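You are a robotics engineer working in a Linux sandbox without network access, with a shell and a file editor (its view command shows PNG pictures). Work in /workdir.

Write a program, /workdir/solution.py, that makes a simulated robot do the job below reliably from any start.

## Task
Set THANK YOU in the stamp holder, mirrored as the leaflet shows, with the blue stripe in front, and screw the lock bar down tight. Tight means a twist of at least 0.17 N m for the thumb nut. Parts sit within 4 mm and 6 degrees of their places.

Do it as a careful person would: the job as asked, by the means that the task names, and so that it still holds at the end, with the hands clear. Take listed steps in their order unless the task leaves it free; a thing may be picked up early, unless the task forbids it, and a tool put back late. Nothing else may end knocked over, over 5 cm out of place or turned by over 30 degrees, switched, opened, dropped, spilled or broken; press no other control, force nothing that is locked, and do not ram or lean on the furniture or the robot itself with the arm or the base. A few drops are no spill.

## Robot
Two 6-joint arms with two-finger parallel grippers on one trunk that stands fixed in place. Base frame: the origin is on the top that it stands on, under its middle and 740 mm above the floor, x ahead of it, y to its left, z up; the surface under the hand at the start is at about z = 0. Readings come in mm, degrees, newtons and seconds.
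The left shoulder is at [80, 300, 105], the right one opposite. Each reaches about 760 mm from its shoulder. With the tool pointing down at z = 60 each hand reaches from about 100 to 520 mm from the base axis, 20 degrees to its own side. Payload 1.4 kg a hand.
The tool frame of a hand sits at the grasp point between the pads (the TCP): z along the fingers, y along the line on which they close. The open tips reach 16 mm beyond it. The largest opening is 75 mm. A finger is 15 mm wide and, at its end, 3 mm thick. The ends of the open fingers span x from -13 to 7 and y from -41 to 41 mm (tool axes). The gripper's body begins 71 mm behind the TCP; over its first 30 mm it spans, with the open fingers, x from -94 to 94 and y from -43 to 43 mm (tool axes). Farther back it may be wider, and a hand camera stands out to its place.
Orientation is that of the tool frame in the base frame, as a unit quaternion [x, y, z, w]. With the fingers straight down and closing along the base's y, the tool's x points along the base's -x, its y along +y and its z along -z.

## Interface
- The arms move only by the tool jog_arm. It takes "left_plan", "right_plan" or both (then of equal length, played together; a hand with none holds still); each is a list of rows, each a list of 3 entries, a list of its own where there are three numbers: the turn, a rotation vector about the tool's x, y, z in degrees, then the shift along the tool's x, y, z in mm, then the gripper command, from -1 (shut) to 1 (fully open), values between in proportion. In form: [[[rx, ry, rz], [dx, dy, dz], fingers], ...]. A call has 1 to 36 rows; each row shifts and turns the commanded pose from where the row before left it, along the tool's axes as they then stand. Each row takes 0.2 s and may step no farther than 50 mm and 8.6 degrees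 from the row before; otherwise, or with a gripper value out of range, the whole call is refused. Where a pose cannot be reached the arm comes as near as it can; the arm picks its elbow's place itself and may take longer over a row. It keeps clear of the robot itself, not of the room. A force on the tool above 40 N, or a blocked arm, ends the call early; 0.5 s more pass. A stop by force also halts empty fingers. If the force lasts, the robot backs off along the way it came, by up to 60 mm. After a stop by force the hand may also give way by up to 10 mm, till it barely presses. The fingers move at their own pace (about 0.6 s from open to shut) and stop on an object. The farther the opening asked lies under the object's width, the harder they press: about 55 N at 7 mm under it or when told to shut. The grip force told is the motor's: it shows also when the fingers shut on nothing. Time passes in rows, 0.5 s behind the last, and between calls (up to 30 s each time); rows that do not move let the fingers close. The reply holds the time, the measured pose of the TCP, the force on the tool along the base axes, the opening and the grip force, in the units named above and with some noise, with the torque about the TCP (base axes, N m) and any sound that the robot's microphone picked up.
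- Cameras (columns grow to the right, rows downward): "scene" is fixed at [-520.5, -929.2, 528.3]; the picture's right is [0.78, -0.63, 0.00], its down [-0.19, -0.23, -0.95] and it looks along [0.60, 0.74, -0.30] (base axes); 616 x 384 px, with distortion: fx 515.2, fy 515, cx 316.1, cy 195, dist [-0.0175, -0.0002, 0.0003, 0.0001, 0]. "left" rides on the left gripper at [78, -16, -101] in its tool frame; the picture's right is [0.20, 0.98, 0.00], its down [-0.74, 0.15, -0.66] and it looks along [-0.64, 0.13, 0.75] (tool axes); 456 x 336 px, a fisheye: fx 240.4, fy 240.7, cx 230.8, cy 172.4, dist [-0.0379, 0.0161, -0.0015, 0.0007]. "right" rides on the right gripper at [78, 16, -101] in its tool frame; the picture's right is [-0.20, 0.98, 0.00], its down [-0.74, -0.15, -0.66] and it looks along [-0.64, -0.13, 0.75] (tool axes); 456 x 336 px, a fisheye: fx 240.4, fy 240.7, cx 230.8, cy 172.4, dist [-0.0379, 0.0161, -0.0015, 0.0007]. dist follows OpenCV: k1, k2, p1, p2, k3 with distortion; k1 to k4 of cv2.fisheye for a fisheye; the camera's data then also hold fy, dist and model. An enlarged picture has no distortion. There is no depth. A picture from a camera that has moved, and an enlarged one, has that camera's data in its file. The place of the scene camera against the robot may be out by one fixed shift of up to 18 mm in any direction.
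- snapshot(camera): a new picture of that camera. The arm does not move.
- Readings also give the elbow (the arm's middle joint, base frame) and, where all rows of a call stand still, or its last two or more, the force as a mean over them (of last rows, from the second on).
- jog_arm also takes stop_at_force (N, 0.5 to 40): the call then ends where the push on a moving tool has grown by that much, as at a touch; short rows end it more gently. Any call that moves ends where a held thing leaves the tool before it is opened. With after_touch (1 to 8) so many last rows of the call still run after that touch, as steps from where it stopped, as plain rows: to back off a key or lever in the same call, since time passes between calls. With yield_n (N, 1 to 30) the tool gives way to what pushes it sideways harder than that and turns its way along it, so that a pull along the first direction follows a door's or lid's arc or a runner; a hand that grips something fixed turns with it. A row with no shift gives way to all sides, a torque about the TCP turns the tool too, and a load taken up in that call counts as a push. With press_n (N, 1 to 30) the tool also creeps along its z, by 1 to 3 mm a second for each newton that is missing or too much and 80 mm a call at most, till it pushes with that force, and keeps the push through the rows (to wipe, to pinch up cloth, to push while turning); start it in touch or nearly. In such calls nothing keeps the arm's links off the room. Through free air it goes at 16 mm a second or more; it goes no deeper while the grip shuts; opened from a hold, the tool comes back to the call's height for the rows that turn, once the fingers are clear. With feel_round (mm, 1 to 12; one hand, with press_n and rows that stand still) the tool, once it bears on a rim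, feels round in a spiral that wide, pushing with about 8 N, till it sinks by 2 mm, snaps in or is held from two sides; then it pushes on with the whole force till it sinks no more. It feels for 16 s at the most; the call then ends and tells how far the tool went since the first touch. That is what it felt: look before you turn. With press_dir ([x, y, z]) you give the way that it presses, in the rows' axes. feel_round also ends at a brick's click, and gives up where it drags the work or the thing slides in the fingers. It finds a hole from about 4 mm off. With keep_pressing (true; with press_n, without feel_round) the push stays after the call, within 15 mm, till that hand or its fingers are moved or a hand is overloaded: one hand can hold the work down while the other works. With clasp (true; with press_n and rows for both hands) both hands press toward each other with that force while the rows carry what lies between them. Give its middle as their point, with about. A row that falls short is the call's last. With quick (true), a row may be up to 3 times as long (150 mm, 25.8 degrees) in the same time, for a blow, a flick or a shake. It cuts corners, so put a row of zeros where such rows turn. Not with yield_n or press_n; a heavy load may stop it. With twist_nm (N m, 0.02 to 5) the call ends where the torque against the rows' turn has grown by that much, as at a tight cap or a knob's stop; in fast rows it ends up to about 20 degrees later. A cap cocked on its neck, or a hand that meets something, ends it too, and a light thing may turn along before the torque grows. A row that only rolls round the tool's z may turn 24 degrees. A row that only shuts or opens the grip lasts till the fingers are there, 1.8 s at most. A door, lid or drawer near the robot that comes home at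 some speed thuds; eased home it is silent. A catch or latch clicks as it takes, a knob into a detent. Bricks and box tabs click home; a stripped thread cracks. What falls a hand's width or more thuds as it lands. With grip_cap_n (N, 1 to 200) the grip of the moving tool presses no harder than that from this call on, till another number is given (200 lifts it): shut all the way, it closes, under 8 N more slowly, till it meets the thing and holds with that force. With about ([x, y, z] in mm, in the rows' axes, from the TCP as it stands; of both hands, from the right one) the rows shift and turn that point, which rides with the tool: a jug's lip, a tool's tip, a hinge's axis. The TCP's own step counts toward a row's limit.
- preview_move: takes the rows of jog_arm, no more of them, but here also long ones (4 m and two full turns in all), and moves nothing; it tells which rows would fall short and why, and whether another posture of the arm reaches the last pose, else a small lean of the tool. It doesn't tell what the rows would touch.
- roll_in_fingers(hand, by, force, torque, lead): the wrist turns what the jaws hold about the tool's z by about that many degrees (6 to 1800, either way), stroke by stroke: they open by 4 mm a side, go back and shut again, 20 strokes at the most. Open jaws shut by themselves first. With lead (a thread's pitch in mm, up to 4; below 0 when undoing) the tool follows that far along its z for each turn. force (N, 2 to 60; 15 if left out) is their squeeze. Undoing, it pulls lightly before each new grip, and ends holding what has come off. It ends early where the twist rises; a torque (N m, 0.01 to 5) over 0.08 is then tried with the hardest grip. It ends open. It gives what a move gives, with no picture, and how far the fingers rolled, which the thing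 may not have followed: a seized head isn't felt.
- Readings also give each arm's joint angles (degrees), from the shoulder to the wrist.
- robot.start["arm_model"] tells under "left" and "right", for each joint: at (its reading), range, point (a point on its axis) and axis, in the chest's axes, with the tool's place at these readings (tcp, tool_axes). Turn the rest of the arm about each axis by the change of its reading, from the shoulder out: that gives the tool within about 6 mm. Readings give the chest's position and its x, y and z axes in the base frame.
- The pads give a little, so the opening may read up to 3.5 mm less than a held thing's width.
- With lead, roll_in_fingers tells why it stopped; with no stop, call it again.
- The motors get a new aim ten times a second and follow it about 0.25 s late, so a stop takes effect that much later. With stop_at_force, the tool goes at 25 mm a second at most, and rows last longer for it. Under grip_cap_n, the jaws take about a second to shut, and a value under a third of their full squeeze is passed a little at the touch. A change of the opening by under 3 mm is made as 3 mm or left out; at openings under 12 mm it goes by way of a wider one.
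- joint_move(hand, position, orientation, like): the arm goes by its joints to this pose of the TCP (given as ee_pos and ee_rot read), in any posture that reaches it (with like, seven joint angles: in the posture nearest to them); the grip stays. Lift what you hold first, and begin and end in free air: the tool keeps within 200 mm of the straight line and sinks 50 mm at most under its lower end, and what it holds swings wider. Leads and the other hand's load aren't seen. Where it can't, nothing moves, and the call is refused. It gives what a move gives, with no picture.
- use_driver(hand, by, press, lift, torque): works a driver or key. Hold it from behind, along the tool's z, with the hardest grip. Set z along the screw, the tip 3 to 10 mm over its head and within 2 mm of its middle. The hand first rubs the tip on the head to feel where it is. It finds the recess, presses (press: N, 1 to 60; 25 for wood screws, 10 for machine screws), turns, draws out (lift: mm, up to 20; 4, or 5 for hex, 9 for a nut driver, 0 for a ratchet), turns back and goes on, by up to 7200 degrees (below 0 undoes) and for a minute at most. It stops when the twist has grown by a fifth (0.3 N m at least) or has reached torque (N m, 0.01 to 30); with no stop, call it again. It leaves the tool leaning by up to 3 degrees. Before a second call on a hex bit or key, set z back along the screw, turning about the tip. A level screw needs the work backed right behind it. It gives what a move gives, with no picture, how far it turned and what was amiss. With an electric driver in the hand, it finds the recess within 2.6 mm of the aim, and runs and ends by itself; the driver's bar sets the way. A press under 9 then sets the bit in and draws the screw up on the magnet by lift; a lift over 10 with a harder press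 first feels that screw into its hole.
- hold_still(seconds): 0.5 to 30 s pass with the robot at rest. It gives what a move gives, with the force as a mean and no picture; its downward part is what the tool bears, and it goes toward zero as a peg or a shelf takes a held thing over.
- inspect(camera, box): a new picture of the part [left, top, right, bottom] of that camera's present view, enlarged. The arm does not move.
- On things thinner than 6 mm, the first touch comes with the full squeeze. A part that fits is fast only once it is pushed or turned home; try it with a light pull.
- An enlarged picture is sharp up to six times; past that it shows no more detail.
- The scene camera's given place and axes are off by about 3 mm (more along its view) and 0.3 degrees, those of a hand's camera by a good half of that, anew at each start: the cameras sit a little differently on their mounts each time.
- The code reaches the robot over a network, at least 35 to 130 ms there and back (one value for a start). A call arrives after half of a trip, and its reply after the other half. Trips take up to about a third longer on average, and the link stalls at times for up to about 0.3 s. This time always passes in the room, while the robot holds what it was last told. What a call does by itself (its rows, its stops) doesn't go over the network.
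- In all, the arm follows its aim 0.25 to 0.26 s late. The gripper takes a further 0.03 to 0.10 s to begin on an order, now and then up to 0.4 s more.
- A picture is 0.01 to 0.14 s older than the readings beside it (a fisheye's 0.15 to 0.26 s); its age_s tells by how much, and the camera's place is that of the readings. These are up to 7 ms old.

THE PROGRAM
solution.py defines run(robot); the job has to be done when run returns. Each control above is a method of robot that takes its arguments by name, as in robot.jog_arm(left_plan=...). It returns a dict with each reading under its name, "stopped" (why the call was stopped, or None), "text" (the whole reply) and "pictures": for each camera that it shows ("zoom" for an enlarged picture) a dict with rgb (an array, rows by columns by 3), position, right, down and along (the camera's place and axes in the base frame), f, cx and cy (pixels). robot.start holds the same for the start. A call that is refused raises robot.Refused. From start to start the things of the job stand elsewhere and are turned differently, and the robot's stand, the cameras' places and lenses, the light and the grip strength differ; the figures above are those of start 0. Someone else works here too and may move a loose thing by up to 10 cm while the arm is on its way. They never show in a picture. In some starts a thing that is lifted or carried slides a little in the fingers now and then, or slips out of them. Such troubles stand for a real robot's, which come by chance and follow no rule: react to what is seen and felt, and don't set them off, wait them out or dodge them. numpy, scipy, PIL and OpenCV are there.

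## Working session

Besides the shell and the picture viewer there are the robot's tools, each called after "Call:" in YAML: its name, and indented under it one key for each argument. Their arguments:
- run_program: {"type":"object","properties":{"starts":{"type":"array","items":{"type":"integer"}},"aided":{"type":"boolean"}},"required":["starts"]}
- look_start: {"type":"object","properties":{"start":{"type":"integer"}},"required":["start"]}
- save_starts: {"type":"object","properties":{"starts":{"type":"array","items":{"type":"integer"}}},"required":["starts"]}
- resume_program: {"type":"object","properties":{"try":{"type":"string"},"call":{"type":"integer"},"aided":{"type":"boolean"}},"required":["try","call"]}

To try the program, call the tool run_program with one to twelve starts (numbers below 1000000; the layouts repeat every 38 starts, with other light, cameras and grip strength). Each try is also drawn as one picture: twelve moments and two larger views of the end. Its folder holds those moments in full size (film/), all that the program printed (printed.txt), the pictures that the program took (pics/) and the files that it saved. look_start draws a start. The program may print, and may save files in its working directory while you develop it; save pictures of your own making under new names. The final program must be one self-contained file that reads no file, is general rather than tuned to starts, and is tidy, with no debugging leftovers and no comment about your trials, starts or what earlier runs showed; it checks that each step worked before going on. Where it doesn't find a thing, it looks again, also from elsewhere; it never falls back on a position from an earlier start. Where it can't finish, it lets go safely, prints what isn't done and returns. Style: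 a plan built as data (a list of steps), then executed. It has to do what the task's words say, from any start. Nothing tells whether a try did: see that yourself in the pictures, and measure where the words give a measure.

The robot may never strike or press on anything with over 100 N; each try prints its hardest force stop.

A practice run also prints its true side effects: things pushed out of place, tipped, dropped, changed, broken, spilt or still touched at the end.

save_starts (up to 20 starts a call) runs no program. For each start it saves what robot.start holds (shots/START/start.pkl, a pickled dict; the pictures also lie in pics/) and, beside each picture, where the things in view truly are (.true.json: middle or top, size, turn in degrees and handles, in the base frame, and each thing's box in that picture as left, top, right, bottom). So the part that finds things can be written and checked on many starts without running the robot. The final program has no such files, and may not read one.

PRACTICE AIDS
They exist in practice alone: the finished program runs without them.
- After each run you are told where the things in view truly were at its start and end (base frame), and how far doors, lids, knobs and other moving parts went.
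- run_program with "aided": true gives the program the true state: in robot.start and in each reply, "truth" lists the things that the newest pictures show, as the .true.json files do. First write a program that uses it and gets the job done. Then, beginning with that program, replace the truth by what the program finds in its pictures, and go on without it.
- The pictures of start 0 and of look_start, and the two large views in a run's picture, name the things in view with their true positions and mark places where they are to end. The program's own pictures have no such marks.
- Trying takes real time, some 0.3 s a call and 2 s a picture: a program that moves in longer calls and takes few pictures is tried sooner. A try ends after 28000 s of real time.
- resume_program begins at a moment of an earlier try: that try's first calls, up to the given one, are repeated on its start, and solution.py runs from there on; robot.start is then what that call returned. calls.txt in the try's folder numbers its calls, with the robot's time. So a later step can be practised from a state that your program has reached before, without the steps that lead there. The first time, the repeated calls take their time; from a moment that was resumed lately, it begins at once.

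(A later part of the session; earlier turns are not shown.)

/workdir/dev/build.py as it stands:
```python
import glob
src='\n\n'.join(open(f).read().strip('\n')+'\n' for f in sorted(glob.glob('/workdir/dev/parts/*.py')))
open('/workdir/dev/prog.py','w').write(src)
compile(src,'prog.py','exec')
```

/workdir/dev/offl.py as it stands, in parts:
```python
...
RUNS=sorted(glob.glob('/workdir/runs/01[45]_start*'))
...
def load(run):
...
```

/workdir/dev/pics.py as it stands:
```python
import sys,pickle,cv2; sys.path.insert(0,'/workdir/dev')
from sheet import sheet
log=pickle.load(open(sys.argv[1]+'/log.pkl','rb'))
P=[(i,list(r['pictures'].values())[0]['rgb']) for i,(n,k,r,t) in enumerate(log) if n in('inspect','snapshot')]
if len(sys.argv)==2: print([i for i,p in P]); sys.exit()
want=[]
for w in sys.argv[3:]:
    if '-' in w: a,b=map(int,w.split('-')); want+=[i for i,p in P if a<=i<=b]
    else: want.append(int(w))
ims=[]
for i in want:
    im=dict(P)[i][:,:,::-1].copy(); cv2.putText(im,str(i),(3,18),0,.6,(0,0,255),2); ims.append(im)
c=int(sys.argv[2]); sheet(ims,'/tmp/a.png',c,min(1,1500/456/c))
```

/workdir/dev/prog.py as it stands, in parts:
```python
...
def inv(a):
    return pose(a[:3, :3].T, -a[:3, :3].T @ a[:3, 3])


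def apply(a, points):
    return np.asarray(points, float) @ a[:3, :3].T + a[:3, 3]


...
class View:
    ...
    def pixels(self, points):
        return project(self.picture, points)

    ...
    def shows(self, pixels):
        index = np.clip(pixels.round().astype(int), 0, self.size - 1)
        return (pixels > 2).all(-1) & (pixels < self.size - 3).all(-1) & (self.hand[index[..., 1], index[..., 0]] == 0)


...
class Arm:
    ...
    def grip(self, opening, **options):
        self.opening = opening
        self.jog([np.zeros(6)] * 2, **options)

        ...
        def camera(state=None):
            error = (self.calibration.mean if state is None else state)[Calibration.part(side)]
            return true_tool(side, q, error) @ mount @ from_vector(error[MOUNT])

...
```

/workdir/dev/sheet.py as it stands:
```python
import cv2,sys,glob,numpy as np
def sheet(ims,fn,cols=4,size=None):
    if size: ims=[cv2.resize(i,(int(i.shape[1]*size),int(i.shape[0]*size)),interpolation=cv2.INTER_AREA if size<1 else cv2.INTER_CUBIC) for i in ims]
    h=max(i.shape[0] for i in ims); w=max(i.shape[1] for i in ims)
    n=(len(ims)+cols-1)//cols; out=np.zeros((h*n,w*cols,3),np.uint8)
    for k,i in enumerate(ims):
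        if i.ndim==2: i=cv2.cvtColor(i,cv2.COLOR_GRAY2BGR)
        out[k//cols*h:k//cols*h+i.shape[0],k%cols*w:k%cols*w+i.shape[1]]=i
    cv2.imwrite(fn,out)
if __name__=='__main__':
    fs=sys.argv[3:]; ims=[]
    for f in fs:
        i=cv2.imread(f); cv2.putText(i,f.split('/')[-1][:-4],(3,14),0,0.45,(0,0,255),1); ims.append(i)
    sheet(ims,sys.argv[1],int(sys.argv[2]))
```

View /workdir/start0/pics/000_scene.png

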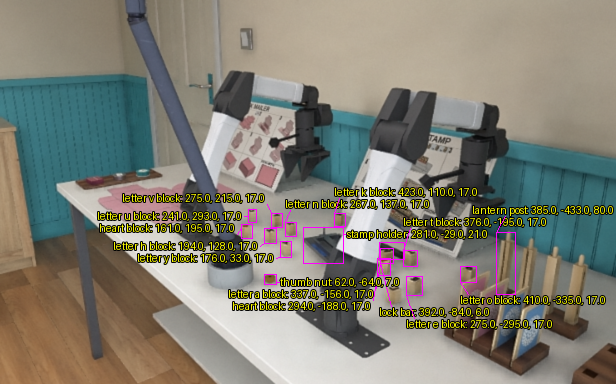

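```bash
cd /workdir
ls -d runs/01[45]*; python - <<'E'
import pickle
log=pickle.load(open('/workdir/runs/015_start9/log.pkl','rb'))
for i,(n,k,r,t) in enumerate(log):
    if n in('inspect','snapshot'): print(i,n,k,t,list(r['pictures'].values())[0]['rgb'].shape,end=' | ')
E
cat runs/015_start9/solution.py
```

```text
runs/014_start2
runs/014_start28
runs/015_start0
runs/015_start1
runs/015_start13
runs/015_start21
runs/015_start31
runs/015_start9
6 snapshot {'camera': 'left'} {'h': 'left', 'k': 0, 'q': array([-34.59730598,  -4.59825926,  97.29248533,  84.39353167,
       124.60198417, -89.40153624]), 'lash': array([-0.22, -0.05, -0.02, -0.06, -0.12,  0.07]), 'w': 0.0} (336, 456, 3) | 7 inspect {'camera': 'left', 'box': [44, 0, 178, 137]} {'h': 'left', 'k': 0, 'q': array([-34.59730598,  -4.59825926,  97.29248533,  84.39353167,
       124.60198417, -89.40153624]), 'lash': array([-0.22, -0.05, -0.02, -0.06, -0.12,  0.07]), 'w': 0.0} (456, 456, 3) | 8 inspect {'camera': 'left', 'box': [147, 0, 314, 129]} {'h': 'left', 'k': 0, 'q': array([-34.59730598,  -4.59825926,  97.29248533,  84.39353167,
       124.60198417, -89.40153624]), 'lash': array([-0.22, -0.05, -0.02, -0.06, -0.12,  0.07]), 'w': 0.0} (456, 456, 3) | 9 inspect {'camera': 'left', 'box': [283, 0, 416, 137]} {'h': 'left', 'k': 0, 'q': array([-34.59730598,  -4.59825926,  97.29248533,  84.39353167,
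       124.60198417, -89.40153624]), 'lash': array([-0.22, -0.05, -0.02, -0.06, -0.12,  0.07]), 'w': 0.0} (456, 456, 3) | 10 inspect {'camera': 'left', 'box': [46, 108, 169, 272]} {'h': 'left', 'k': 0, 'q': array([-34.59730598,  -4.59825926,  97.29248533,  84.39353167,
       124.60198417, -89.40153624]), 'lash': array([-0.22, -0.05, -0.02, -0.06, -0.12,  0.07]), 'w': 0.0} (456, 456, 3) | 11 inspect {'camera': 'left', 'box': [148, 109, 313, 270]} {'h': 'left', 'k': 0, 'q': array([-34.59730598,  -4.59825926,  97.29248533,  84.39353167,
       124.60198417, -89.40153624]), 'lash': array([-0.22, -0.05, -0.02, -0.06, -0.12,  0.07]), 'w': 0.0} (456, 456, 3) | 12 inspect {'camera': 'left', 'box': [291, 108, 415, 272]} {'h': 'left', 'k': 0, 'q': array([-34.59730598,  -4.59825926,  97.29248533,  84.39353167,
       124.60198417, -89.40153624]), 'lash': array([-0.22, -0.05, -0.02, -0.06, -0.12,  0.07]), 'w': 0.0} (456, 456, 3) | 14 snapshot {'camera': 'left'} {'h': 'left', 'k': 1, 'q': array([ 4.13036670e-02, -5.36067309e+00,  9.71752599e+01,  8.37546967e+01,
        1.24589516e+02, -9.00107177e+01]), 'lash': array([-0.22,  0.05,  0.02,  0.06, -0.12,  0.07]), 'w': 0.0} (336, 456, 3) | 15 inspect {'camera': 'left', 'box': [44, 0, 178, 137]} {'h': 'left', 'k': 1, 'q': array([ 4.13036670e-02, -5.36067309e+00,  9.71752599e+01,  8.37546967e+01,
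        1.24589516e+02, -9.00107177e+01]), 'lash': array([-0.22,  0.05,  0.02,  0.06, -0.12,  0.07]), 'w': 0.0} (456, 456, 3) | 16 inspect {'camera': 'left', 'box': [147, 0, 314, 129]} {'h': 'left', 'k': 1, 'q': array([ 4.13036670e-02, -5.36067309e+00,  9.71752599e+01,  8.37546967e+01,
        1.24589516e+02, -9.00107177e+01]), 'lash': array([-0.22,  0.05,  0.02,  0.06, -0.12,  0.07]), 'w': 0.0} (456, 456, 3) | 17 inspect {'camera': 'left', 'box': [283, 0, 416, 137]} {'h': 'left', 'k': 1, 'q': array([ 4.13036670e-02, -5.36067309e+00,  9.71752599e+01,  8.37546967e+01,
        1.24589516e+02, -9.00107177e+01]), 'lash': array([-0.22,  0.05,  0.02,  0.06, -0.12,  0.07]), 'w': 0.0} (456, 456, 3) | 18 inspect {'camera': 'left', 'box': [46, 108, 169, 272]} {'h': 'left', 'k': 1, 'q': array([ 4.13036670e-02, -5.36067309e+00,  9.71752599e+01,  8.37546967e+01,
        1.24589516e+02, -9.00107177e+01]), 'lash': array([-0.22,  0.05,  0.02,  0.06, -0.12,  0.07]), 'w': 0.0} (456, 456, 3) | 19 inspect {'camera': 'left', 'box': [148, 109, 313, 270]} {'h': 'left', 'k': 1, 'q': array([ 4.13036670e-02, -5.36067309e+00,  9.71752599e+01,  8.37546967e+01,
        1.24589516e+02, -9.00107177e+01]), 'lash': array([-0.22,  0.05,  0.02,  0.06, -0.12,  0.07]), 'w': 0.0} (456, 456, 3) | 20 inspect {'camera': 'left', 'box': [291, 108, 415, 272]} {'h': 'left', 'k': 1, 'q': array([ 4.13036670e-02, -5.36067309e+00,  9.71752599e+01,  8.37546967e+01,
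        1.24589516e+02, -9.00107177e+01]), 'lash': array([-0.22,  0.05,  0.02,  0.06, -0.12,  0.07]), 'w': 0.0} (456, 456, 3) | 22 snapshot {'camera': 'left'} {'h': 'left', 'k': 2, 'q': array([ 35.15658138,  -4.7435343 ,  96.10145472,  84.73204862,
       124.47779651, -89.19231859]), 'lash': array([-0.22      , -0.05      ,  0.02      , -0.06      ,  0.01314899,
       -0.07      ]), 'w': 0.0} (336, 456, 3) | 23 inspect {'camera': 'left', 'box': [44, 0, 178, 137]} {'h': 'left', 'k': 2, 'q': array([ 35.15658138,  -4.7435343 ,  96.10145472,  84.73204862,
       124.47779651, -89.19231859]), 'lash': array([-0.22      , -0.05      ,  0.02      , -0.06      ,  0.01314899,
       -0.07      ]), 'w': 0.0} (456, 456, 3) | 24 inspect {'camera': 'left', 'box': [147, 0, 314, 129]} {'h': 'left', 'k': 2, 'q': array([ 35.15658138,  -4.7435343 ,  96.10145472,  84.73204862,
       124.47779651, -89.19231859]), 'lash': array([-0.22      , -0.05      ,  0.02      , -0.06      ,  0.01314899,
       -0.07      ]), 'w': 0.0} (456, 456, 3) | 25 inspect {'camera': 'left', 'box': [283, 0, 416, 137]} {'h': 'left', 'k': 2, 'q': array([ 35.15658138,  -4.7435343 ,  96.10145472,  84.73204862,
       124.47779651, -89.19231859]), 'lash': array([-0.22      , -0.05      ,  0.02      , -0.06      ,  0.01314899,
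       -0.07      ]), 'w': 0.0} (456, 456, 3) | 26 inspect {'camera': 'left', 'box': [46, 108, 169, 272]} {'h': 'left', 'k': 2, 'q': array([ 35.15658138,  -4.7435343 ,  96.10145472,  84.73204862,
       124.47779651, -89.19231859]), 'lash': array([-0.22      , -0.05      ,  0.02      , -0.06      ,  0.01314899,
       -0.07      ]), 'w': 0.0} (456, 456, 3) | 27 inspect {'camera': 'left', 'box': [148, 109, 313, 270]} {'h': 'left', 'k': 2, 'q': array([ 35.15658138,  -4.7435343 ,  96.10145472,  84.73204862,
       124.47779651, -89.19231859]), 'lash': array([-0.22      , -0.05      ,  0.02      , -0.06      ,  0.01314899,
       -0.07      ]), 'w': 0.0} (456, 456, 3) | 28 inspect {'camera': 'left', 'box': [292, 108, 415, 272]} {'h': 'left', 'k': 2, 'q': array([ 35.15658138,  -4.7435343 ,  96.10145472,  84.73204862,
       124.47779651, -89.19231859]), 'lash': array([-0.22      , -0.05      ,  0.02      , -0.06      ,  0.01314899,
       -0.07      ]), 'w': 0.0} (456, 456, 3) | 30 snapshot {'camera': 'left'} {'h': 'left', 'k': 3, 'q': array([35.19518486, -5.22059899, 96.97690435, 83.09829367, 55.49070354,
       89.60042003]), 'lash': array([-0.10114072,  0.05      , -0.02      ,  0.06      ,  0.12      ,
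       -0.07      ]), 'w': 0.0} (336, 456, 3) | 31 inspect {'camera': 'left', 'box': [44, 0, 178, 137]} {'h': 'left', 'k': 3, 'q': array([35.19518486, -5.22059899, 96.97690435, 83.09829367, 55.49070354,
       89.60042003]), 'lash': array([-0.10114072,  0.05      , -0.02      ,  0.06      ,  0.12      ,
       -0.07      ]), 'w': 0.0} (456, 456, 3) | 32 inspect {'camera': 'left', 'box': [147, 0, 314, 129]} {'h': 'left', 'k': 3, 'q': array([35.19518486, -5.22059899, 96.97690435, 83.09829367, 55.49070354,
       89.60042003]), 'lash': array([-0.10114072,  0.05      , -0.02      ,  0.06      ,  0.12      ,
       -0.07      ]), 'w': 0.0} (456, 456, 3) | 33 inspect {'camera': 'left', 'box': [283, 0, 416, 137]} {'h': 'left', 'k': 3, 'q': array([35.19518486, -5.22059899, 96.97690435, 83.09829367, 55.49070354,
       89.60042003]), 'lash': array([-0.10114072,  0.05      , -0.02      ,  0.06      ,  0.12      ,
       -0.07      ]), 'w': 0.0} (456, 456, 3) | 34 inspect {'camera': 'left', 'box': [46, 108, 169, 272]} {'h': 'left', 'k': 3, 'q': array([35.19518486, -5.22059899, 96.97690435, 83.09829367, 55.49070354,
       89.60042003]), 'lash': array([-0.10114072,  0.05      , -0.02      ,  0.06      ,  0.12      ,
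       -0.07      ]), 'w': 0.0} (456, 456, 3) | 35 inspect {'camera': 'left', 'box': [148, 109, 313, 270]} {'h': 'left', 'k': 3, 'q': array([35.19518486, -5.22059899, 96.97690435, 83.09829367, 55.49070354,
       89.60042003]), 'lash': array([-0.10114072,  0.05      , -0.02      ,  0.06      ,  0.12      ,
       -0.07      ]), 'w': 0.0} (456, 456, 3) | 36 inspect {'camera': 'left', 'box': [291, 108, 415, 272]} {'h': 'left', 'k': 3, 'q': array([35.19518486, -5.22059899, 96.97690435, 83.09829367, 55.49070354,
       89.60042003]), 'lash': array([-0.10114072,  0.05      , -0.02      ,  0.06      ,  0.12      ,
       -0.07      ]), 'w': 0.0} (456, 456, 3) | 38 snapshot {'camera': 'left'} {'h': 'left', 'k': 4, 'q': array([ 0.30365869, -4.58965109, 96.87798489, 84.17721466, 55.4896832 ,
       90.30536687]), 'lash': array([ 0.22, -0.05,  0.02, -0.06,  0.12, -0.07]), 'w': 0.0} (336, 456, 3) | 39 inspect {'camera': 'left', 'box': [44, 0, 178, 137]} {'h': 'left', 'k': 4, 'q': array([ 0.30365869, -4.58965109, 96.87798489, 84.17721466, 55.4896832 ,
       90.30536687]), 'lash': array([ 0.22, -0.05,  0.02, -0.06,  0.12, -0.07]), 'w': 0.0} (456, 456, 3) | 40 inspect {'camera': 'left', 'box': [147, 0, 314, 129]} {'h': 'left', 'k': 4, 'q': array([ 0.30365869, -4.58965109, 96.87798489, 84.17721466, 55.4896832 ,
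       90.30536687]), 'lash': array([ 0.22, -0.05,  0.02, -0.06,  0.12, -0.07]), 'w': 0.0} (456, 456, 3) | 41 inspect {'camera': 'left', 'box': [283, 0, 416, 137]} {'h': 'left', 'k': 4, 'q': array([ 0.30365869, -4.58965109, 96.87798489, 84.17721466, 55.4896832 ,
       90.30536687]), 'lash': array([ 0.22, -0.05,  0.02, -0.06,  0.12, -0.07]), 'w': 0.0} (456, 456, 3) | 42 inspect {'camera': 'left', 'box': [46, 108, 169, 272]} {'h': 'left', 'k': 4, 'q': array([ 0.30365869, -4.58965109, 96.87798489, 84.17721466, 55.4896832 ,
       90.30536687]), 'lash': array([ 0.22, -0.05,  0.02, -0.06,  0.12, -0.07]), 'w': 0.0} (456, 456, 3) | 43 inspect {'camera': 'left', 'box': [148, 109, 313, 270]} {'h': 'left', 'k': 4, 'q': array([ 0.30365869, -4.58965109, 96.87798489, 84.17721466, 55.4896832 ,
       90.30536687]), 'lash': array([ 0.22, -0.05,  0.02, -0.06,  0.12, -0.07]), 'w': 0.0} (456, 456, 3) | 44 inspect {'camera': 'left', 'box': [292, 108, 415, 272]} {'h': 'left', 'k': 4, 'q': array([ 0.30365869, -4.58965109, 96.87798489, 84.17721466, 55.4896832 ,
       90.30536687]), 'lash': array([ 0.22, -0.05,  0.02, -0.06,  0.12, -0.07]), 'w': 0.0} (456, 456, 3) | 46 snapshot {'camera': 'left'} {'h': 'left', 'k': 5, 'q': array([-35.71784116,  -4.99118543,  96.35572716,  84.76284093,
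        55.48896508,  88.50885969]), 'lash': array([ 0.22,  0.05,  0.02, -0.06,  0.12,  0.07]), 'w': 0.0} (336, 456, 3) | 47 inspect {'camera': 'left', 'box': [44, 0, 178, 137]} {'h': 'left', 'k': 5, 'q': array([-35.71784116,  -4.99118543,  96.35572716,  84.76284093,
        55.48896508,  88.50885969]), 'lash': array([ 0.22,  0.05,  0.02, -0.06,  0.12,  0.07]), 'w': 0.0} (456, 456, 3) | 48 inspect {'camera': 'left', 'box': [147, 0, 314, 129]} {'h': 'left', 'k': 5, 'q': array([-35.71784116,  -4.99118543,  96.35572716,  84.76284093,
        55.48896508,  88.50885969]), 'lash': array([ 0.22,  0.05,  0.02, -0.06,  0.12,  0.07]), 'w': 0.0} (456, 456, 3) | 49 inspect {'camera': 'left', 'box': [283, 0, 416, 137]} {'h': 'left', 'k': 5, 'q': array([-35.71784116,  -4.99118543,  96.35572716,  84.76284093,
        55.48896508,  88.50885969]), 'lash': array([ 0.22,  0.05,  0.02, -0.06,  0.12,  0.07]), 'w': 0.0} (456, 456, 3) | 50 inspect {'camera': 'left', 'box': [46, 108, 169, 272]} {'h': 'left', 'k': 5, 'q': array([-35.71784116,  -4.99118543,  96.35572716,  84.76284093,
        55.48896508,  88.50885969]), 'lash': array([ 0.22,  0.05,  0.02, -0.06,  0.12,  0.07]), 'w': 0.0} (456, 456, 3) | 51 inspect {'camera': 'left', 'box': [148, 109, 313, 270]} {'h': 'left', 'k': 5, 'q': array([-35.71784116,  -4.99118543,  96.35572716,  84.76284093,
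        55.48896508,  88.50885969]), 'lash': array([ 0.22,  0.05,  0.02, -0.06,  0.12,  0.07]), 'w': 0.0} (456, 456, 3) | 52 inspect {'camera': 'left', 'box': [291, 108, 415, 272]} {'h': 'left', 'k': 5, 'q': array([-35.71784116,  -4.99118543,  96.35572716,  84.76284093,
        55.48896508,  88.50885969]), 'lash': array([ 0.22,  0.05,  0.02, -0.06,  0.12,  0.07]), 'w': 0.0} (456, 456, 3) | 55 snapshot {'camera': 'right'} {'h': 'right', 'k': 0, 'q': array([-34.48794034,  -4.97140664,  97.37670828,  83.36340637,
       124.70232204, -89.60867428]), 'lash': array([-0.22, -0.05, -0.02,  0.06, -0.12, -0.07]), 'w': 0.0} (336, 456, 3) | 56 inspect {'camera': 'right', 'box': [44, 0, 178, 137]} {'h': 'right', 'k': 0, 'q': array([-34.48794034,  -4.97140664,  97.37670828,  83.36340637,
       124.70232204, -89.60867428]), 'lash': array([-0.22, -0.05, -0.02,  0.06, -0.12, -0.07]), 'w': 0.0} (456, 456, 3) | 57 inspect {'camera': 'right', 'box': [147, 0, 314, 129]} {'h': 'right', 'k': 0, 'q': array([-34.48794034,  -4.97140664,  97.37670828,  83.36340637,
       124.70232204, -89.60867428]), 'lash': array([-0.22, -0.05, -0.02,  0.06, -0.12, -0.07]), 'w': 0.0} (456, 456, 3) | 58 inspect {'camera': 'right', 'box': [283, 0, 416, 137]} {'h': 'right', 'k': 0, 'q': array([-34.48794034,  -4.97140664,  97.37670828,  83.36340637,
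       124.70232204, -89.60867428]), 'lash': array([-0.22, -0.05, -0.02,  0.06, -0.12, -0.07]), 'w': 0.0} (456, 456, 3) | 59 inspect {'camera': 'right', 'box': [46, 108, 169, 272]} {'h': 'right', 'k': 0, 'q': array([-34.48794034,  -4.97140664,  97.37670828,  83.36340637,
       124.70232204, -89.60867428]), 'lash': array([-0.22, -0.05, -0.02,  0.06, -0.12, -0.07]), 'w': 0.0} (456, 456, 3) | 60 inspect {'camera': 'right', 'box': [148, 109, 313, 270]} {'h': 'right', 'k': 0, 'q': array([-34.48794034,  -4.97140664,  97.37670828,  83.36340637,
       124.70232204, -89.60867428]), 'lash': array([-0.22, -0.05, -0.02,  0.06, -0.12, -0.07]), 'w': 0.0} (456, 456, 3) | 61 inspect {'camera': 'right', 'box': [291, 108, 415, 272]} {'h': 'right', 'k': 0, 'q': array([-34.48794034,  -4.97140664,  97.37670828,  83.36340637,
       124.70232204, -89.60867428]), 'lash': array([-0.22, -0.05, -0.02,  0.06, -0.12, -0.07]), 'w': 0.0} (456, 456, 3) | 63 snapshot {'camera': 'right'} {'h': 'right', 'k': 1, 'q': array([  0.18090906,  -5.29952653,  97.42435278,  84.41662624,
       124.49774334, -90.89607868]), 'lash': array([-0.22      ,  0.05      , -0.02      , -0.06      ,  0.08327474,
        0.07      ]), 'w': 0.0} (336, 456, 3) | 64 inspect {'camera': 'right', 'box': [44, 0, 178, 137]} {'h': 'right', 'k': 1, 'q': array([  0.18090906,  -5.29952653,  97.42435278,  84.41662624,
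       124.49774334, -90.89607868]), 'lash': array([-0.22      ,  0.05      , -0.02      , -0.06      ,  0.08327474,
        0.07      ]), 'w': 0.0} (456, 456, 3) | 65 inspect {'camera': 'right', 'box': [147, 0, 314, 129]} {'h': 'right', 'k': 1, 'q': array([  0.18090906,  -5.29952653,  97.42435278,  84.41662624,
       124.49774334, -90.89607868]), 'lash': array([-0.22      ,  0.05      , -0.02      , -0.06      ,  0.08327474,
        0.07      ]), 'w': 0.0} (456, 456, 3) | 66 inspect {'camera': 'right', 'box': [283, 0, 416, 137]} {'h': 'right', 'k': 1, 'q': array([  0.18090906,  -5.29952653,  97.42435278,  84.41662624,
       124.49774334, -90.89607868]), 'lash': array([-0.22      ,  0.05      , -0.02      , -0.06      ,  0.08327474,
        0.07      ]), 'w': 0.0} (456, 456, 3) | 67 inspect {'camera': 'right', 'box': [46, 108, 169, 272]} {'h': 'right', 'k': 1, 'q': array([  0.18090906,  -5.29952653,  97.42435278,  84.41662624,
       124.49774334, -90.89607868]), 'lash': array([-0.22      ,  0.05      , -0.02      , -0.06      ,  0.08327474,
        0.07      ]), 'w': 0.0} (456, 456, 3) | 68 inspect {'camera': 'right', 'box': [148, 109, 313, 270]} {'h': 'right', 'k': 1, 'q': array([  0.18090906,  -5.29952653,  97.42435278,  84.41662624,
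       124.49774334, -90.89607868]), 'lash': array([-0.22      ,  0.05      , -0.02      , -0.06      ,  0.08327474,
        0.07      ]), 'w': 0.0} (456, 456, 3) | 69 inspect {'camera': 'right', 'box': [291, 108, 415, 272]} {'h': 'right', 'k': 1, 'q': array([  0.18090906,  -5.29952653,  97.42435278,  84.41662624,
       124.49774334, -90.89607868]), 'lash': array([-0.22      ,  0.05      , -0.02      , -0.06      ,  0.08327474,
        0.07      ]), 'w': 0.0} (456, 456, 3) | 71 snapshot {'camera': 'right'} {'h': 'right', 'k': 2, 'q': array([ 35.28244914,  -4.53007079,  96.36759698,  83.29828394,
       124.58079393, -89.5003443 ]), 'lash': array([-0.22      , -0.05      ,  0.02      ,  0.06      , -0.08766348,
       -0.07      ]), 'w': 0.0} (336, 456, 3) | 72 inspect {'camera': 'right', 'box': [44, 0, 178, 137]} {'h': 'right', 'k': 2, 'q': array([ 35.28244914,  -4.53007079,  96.36759698,  83.29828394,
       124.58079393, -89.5003443 ]), 'lash': array([-0.22      , -0.05      ,  0.02      ,  0.06      , -0.08766348,
       -0.07      ]), 'w': 0.0} (456, 456, 3) | 73 inspect {'camera': 'right', 'box': [147, 0, 314, 129]} {'h': 'right', 'k': 2, 'q': array([ 35.28244914,  -4.53007079,  96.36759698,  83.29828394,
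       124.58079393, -89.5003443 ]), 'lash': array([-0.22      , -0.05      ,  0.02      ,  0.06      , -0.08766348,
       -0.07      ]), 'w': 0.0} (456, 456, 3) | 74 inspect {'camera': 'right', 'box': [283, 0, 416, 137]} {'h': 'right', 'k': 2, 'q': array([ 35.28244914,  -4.53007079,  96.36759698,  83.29828394,
       124.58079393, -89.5003443 ]), 'lash': array([-0.22      , -0.05      ,  0.02      ,  0.06      , -0.08766348,
       -0.07      ]), 'w': 0.0} (456, 456, 3) | 75 inspect {'camera': 'right', 'box': [46, 108, 169, 272]} {'h': 'right', 'k': 2, 'q': array([ 35.28244914,  -4.53007079,  96.36759698,  83.29828394,
       124.58079393, -89.5003443 ]), 'lash': array([-0.22      , -0.05      ,  0.02      ,  0.06      , -0.08766348,
       -0.07      ]), 'w': 0.0} (456, 456, 3) | 76 inspect {'camera': 'right', 'box': [148, 109, 312, 270]} {'h': 'right', 'k': 2, 'q': array([ 35.28244914,  -4.53007079,  96.36759698,  83.29828394,
       124.58079393, -89.5003443 ]), 'lash': array([-0.22      , -0.05      ,  0.02      ,  0.06      , -0.08766348,
       -0.07      ]), 'w': 0.0} (456, 456, 3) | 77 inspect {'camera': 'right', 'box': [291, 108, 415, 272]} {'h': 'right', 'k': 2, 'q': array([ 35.28244914,  -4.53007079,  96.36759698,  83.29828394,
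       124.58079393, -89.5003443 ]), 'lash': array([-0.22      , -0.05      ,  0.02      ,  0.06      , -0.08766348,
       -0.07      ]), 'w': 0.0} (456, 456, 3) | 79 snapshot {'camera': 'right'} {'h': 'right', 'k': 3, 'q': array([35.11431174, -4.70032748, 97.17770863, 84.38472476, 55.38395782,
       90.10360519]), 'lash': array([-0.07083227,  0.05      , -0.02      , -0.06      ,  0.12      ,
       -0.07      ]), 'w': 0.0} (336, 456, 3) | 80 inspect {'camera': 'right', 'box': [44, 0, 178, 137]} {'h': 'right', 'k': 3, 'q': array([35.11431174, -4.70032748, 97.17770863, 84.38472476, 55.38395782,
       90.10360519]), 'lash': array([-0.07083227,  0.05      , -0.02      , -0.06      ,  0.12      ,
       -0.07      ]), 'w': 0.0} (456, 456, 3) | 81 inspect {'camera': 'right', 'box': [147, 0, 314, 129]} {'h': 'right', 'k': 3, 'q': array([35.11431174, -4.70032748, 97.17770863, 84.38472476, 55.38395782,
       90.10360519]), 'lash': array([-0.07083227,  0.05      , -0.02      , -0.06      ,  0.12      ,
       -0.07      ]), 'w': 0.0} (456, 456, 3) | 82 inspect {'camera': 'right', 'box': [283, 0, 416, 137]} {'h': 'right', 'k': 3, 'q': array([35.11431174, -4.70032748, 97.17770863, 84.38472476, 55.38395782,
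       90.10360519]), 'lash': array([-0.07083227,  0.05      , -0.02      , -0.06      ,  0.12      ,
       -0.07      ]), 'w': 0.0} (456, 456, 3) | 83 inspect {'camera': 'right', 'box': [46, 108, 169, 272]} {'h': 'right', 'k': 3, 'q': array([35.11431174, -4.70032748, 97.17770863, 84.38472476, 55.38395782,
       90.10360519]), 'lash': array([-0.07083227,  0.05      , -0.02      , -0.06      ,  0.12      ,
       -0.07      ]), 'w': 0.0} (456, 456, 3) | 84 inspect {'camera': 'right', 'box': [148, 109, 313, 270]} {'h': 'right', 'k': 3, 'q': array([35.11431174, -4.70032748, 97.17770863, 84.38472476, 55.38395782,
       90.10360519]), 'lash': array([-0.07083227,  0.05      , -0.02      , -0.06      ,  0.12      ,
       -0.07      ]), 'w': 0.0} (456, 456, 3) | 85 inspect {'camera': 'right', 'box': [291, 108, 415, 272]} {'h': 'right', 'k': 3, 'q': array([35.11431174, -4.70032748, 97.17770863, 84.38472476, 55.38395782,
       90.10360519]), 'lash': array([-0.07083227,  0.05      , -0.02      , -0.06      ,  0.12      ,
       -0.07      ]), 'w': 0.0} (456, 456, 3) | 87 snapshot {'camera': 'right'} {'h': 'right', 'k': 4, 'q': array([-0.46304205, -5.350203  , 96.5394918 , 83.09247027, 55.45476747,
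       90.30171039]), 'lash': array([ 0.22     ,  0.05     ,  0.02     ,  0.06     ,  0.0690515,
       -0.07     ]), 'w': 0.0} (336, 456, 3) | 88 inspect {'camera': 'right', 'box': [44, 0, 178, 137]} {'h': 'right', 'k': 4, 'q': array([-0.46304205, -5.350203  , 96.5394918 , 83.09247027, 55.45476747,
       90.30171039]), 'lash': array([ 0.22     ,  0.05     ,  0.02     ,  0.06     ,  0.0690515,
       -0.07     ]), 'w': 0.0} (456, 456, 3) | 89 inspect {'camera': 'right', 'box': [147, 0, 314, 129]} {'h': 'right', 'k': 4, 'q': array([-0.46304205, -5.350203  , 96.5394918 , 83.09247027, 55.45476747,
       90.30171039]), 'lash': array([ 0.22     ,  0.05     ,  0.02     ,  0.06     ,  0.0690515,
       -0.07     ]), 'w': 0.0} (456, 456, 3) | 90 inspect {'camera': 'right', 'box': [283, 0, 416, 137]} {'h': 'right', 'k': 4, 'q': array([-0.46304205, -5.350203  , 96.5394918 , 83.09247027, 55.45476747,
       90.30171039]), 'lash': array([ 0.22     ,  0.05     ,  0.02     ,  0.06     ,  0.0690515,
       -0.07     ]), 'w': 0.0} (456, 456, 3) | 91 inspect {'camera': 'right', 'box': [46, 108, 169, 272]} {'h': 'right', 'k': 4, 'q': array([-0.46304205, -5.350203  , 96.5394918 , 83.09247027, 55.45476747,
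       90.30171039]), 'lash': array([ 0.22     ,  0.05     ,  0.02     ,  0.06     ,  0.0690515,
       -0.07     ]), 'w': 0.0} (456, 456, 3) | 92 inspect {'camera': 'right', 'box': [148, 109, 313, 270]} {'h': 'right', 'k': 4, 'q': array([-0.46304205, -5.350203  , 96.5394918 , 83.09247027, 55.45476747,
       90.30171039]), 'lash': array([ 0.22     ,  0.05     ,  0.02     ,  0.06     ,  0.0690515,
       -0.07     ]), 'w': 0.0} (456, 456, 3) | 93 inspect {'camera': 'right', 'box': [292, 108, 415, 272]} {'h': 'right', 'k': 4, 'q': array([-0.46304205, -5.350203  , 96.5394918 , 83.09247027, 55.45476747,
       90.30171039]), 'lash': array([ 0.22     ,  0.05     ,  0.02     ,  0.06     ,  0.0690515,
       -0.07     ]), 'w': 0.0} (456, 456, 3) | 95 snapshot {'camera': 'right'} {'h': 'right', 'k': 5, 'q': array([-35.15013728,  -5.41951122,  97.31706336,  84.62593955,
        55.62837893,  89.79384604]), 'lash': array([ 0.22      ,  0.05      , -0.02      , -0.06      , -0.07187049,
        0.07      ]), 'w': 0.0} (336, 456, 3) | 96 inspect {'camera': 'right', 'box': [44, 0, 178, 137]} {'h': 'right', 'k': 5, 'q': array([-35.15013728,  -5.41951122,  97.31706336,  84.62593955,
        55.62837893,  89.79384604]), 'lash': array([ 0.22      ,  0.05      , -0.02      , -0.06      , -0.07187049,
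        0.07      ]), 'w': 0.0} (456, 456, 3) | 97 inspect {'camera': 'right', 'box': [147, 0, 314, 129]} {'h': 'right', 'k': 5, 'q': array([-35.15013728,  -5.41951122,  97.31706336,  84.62593955,
        55.62837893,  89.79384604]), 'lash': array([ 0.22      ,  0.05      , -0.02      , -0.06      , -0.07187049,
        0.07      ]), 'w': 0.0} (456, 456, 3) | 98 inspect {'camera': 'right', 'box': [283, 0, 416, 137]} {'h': 'right', 'k': 5, 'q': array([-35.15013728,  -5.41951122,  97.31706336,  84.62593955,
        55.62837893,  89.79384604]), 'lash': array([ 0.22      ,  0.05      , -0.02      , -0.06      , -0.07187049,
        0.07      ]), 'w': 0.0} (456, 456, 3) | 99 inspect {'camera': 'right', 'box': [46, 108, 169, 272]} {'h': 'right', 'k': 5, 'q': array([-35.15013728,  -5.41951122,  97.31706336,  84.62593955,
        55.62837893,  89.79384604]), 'lash': array([ 0.22      ,  0.05      , -0.02      , -0.06      , -0.07187049,
        0.07      ]), 'w': 0.0} (456, 456, 3) | 100 inspect {'camera': 'right', 'box': [148, 109, 313, 270]} {'h': 'right', 'k': 5, 'q': array([-35.15013728,  -5.41951122,  97.31706336,  84.62593955,
        55.62837893,  89.79384604]), 'lash': array([ 0.22      ,  0.05      , -0.02      , -0.06      , -0.07187049,
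        0.07      ]), 'w': 0.0} (456, 456, 3) | 101 inspect {'camera': 'right', 'box': [291, 108, 415, 272]} {'h': 'right', 'k': 5, 'q': array([-35.15013728,  -5.41951122,  97.31706336,  84.62593955,
        55.62837893,  89.79384604]), 'lash': array([ 0.22      ,  0.05      , -0.02      , -0.06      , -0.07187049,
        0.07      ]), 'w': 0.0} (456, 456, 3) | import sys; sys.path.insert(0,'/workdir/dev')
from prog import *
from logw import Log
def run(robot):
    robot=Log(robot); cal=Calibration(); arms=[Arm(robot,n,cal) for n in SIDES]
    IN=lambda a:np.array([a,-5,97,84,55,90.]); OUT=lambda a:np.array([a,-5,97,84,125,-90.]); MID=lambda a:np.array([a,-5,90,84,90,0.])
    for a in arms:
        a.opening=0
        a.follow([np.r_[a.q[0],a.q[1]-15,a.q[2]+2,84,90,0],MID(a.q[0]),OUT(-45)])
    for a in arms:
        for k,path in enumerate([[OUT(-35)],[OUT(0)],[OUT(35)],[MID(35),IN(35)],[IN(0)],[IN(-35)]]):
            a.follow(path); robot.tag=dict(h=a.name,k=k,q=a.q.copy(),lash=a.lash.copy(),w=a.width); v=a.snapshot()
            C=v.camera()
            for y in(-190,30):
                for x in(-220,0,220):
                    a.zoom(apply(C,corners((x-125,y-125,340),(x+125,y+125,340))))
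        a.follow([MID(-40),OUT(-45)])
    robot.save()
```

```bash
cd /workdir && python dev/pics.py runs/015_start9 3 6 14 22 30 38 46 55 63 71 79 87 95
```

```text
(no output)
```

View /tmp/a.png

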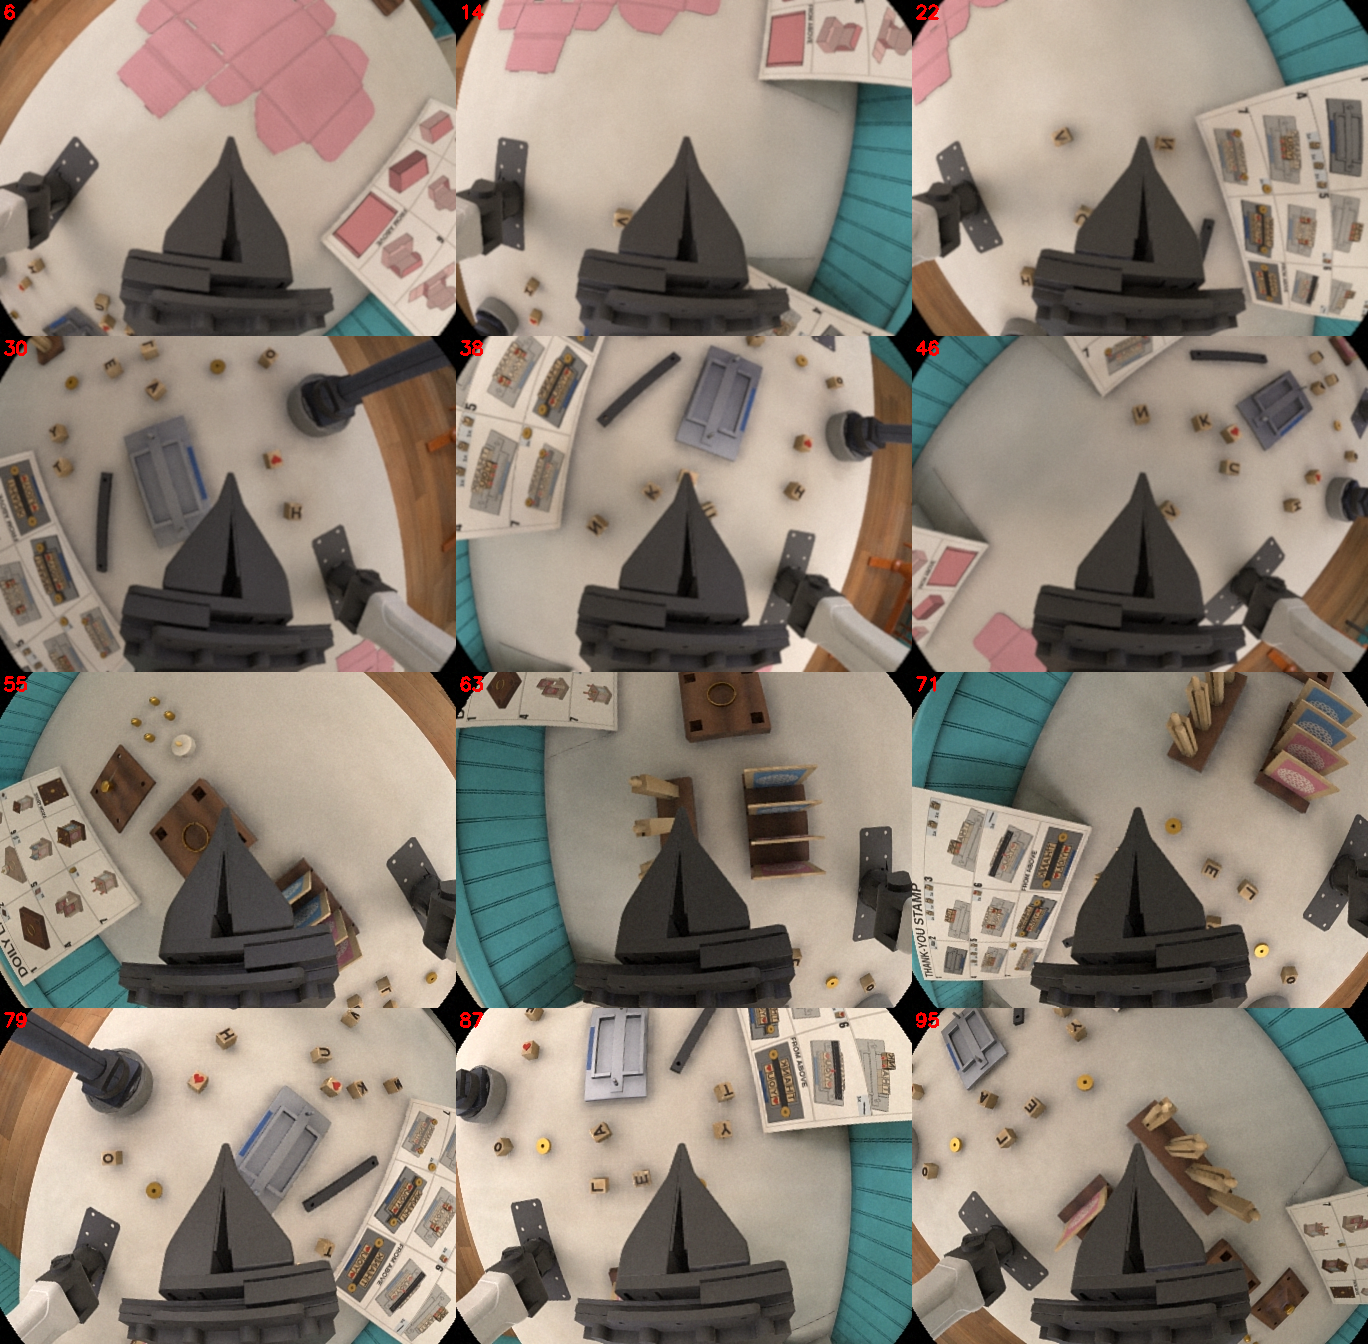

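```bash
cd /workdir && cat > dev/d0.py <<'E'
from offl import *
ims=[]
for run in RUNS:
    cal,arms,truth,views=load(run); T=[t for t in truth.values() if 'block' in t['name'] or 'nut' in t['name']]
    best=[]
    for a,v,n,tag in views:
        if n!='inspect': continue
        px=v.pixels(apply(inv(v.camera()),np.array([t['centre'] for t in T])))
        best.append((v.shows(px).sum(),len(best),v))
    best.sort(reverse=True); ims.append(best[0][2].picture['rgb'][:,:,::-1].copy())
sheet(ims,'/tmp/a.png',4,.85)
E
cd dev && python d0.py
```

```text
(no output)
```

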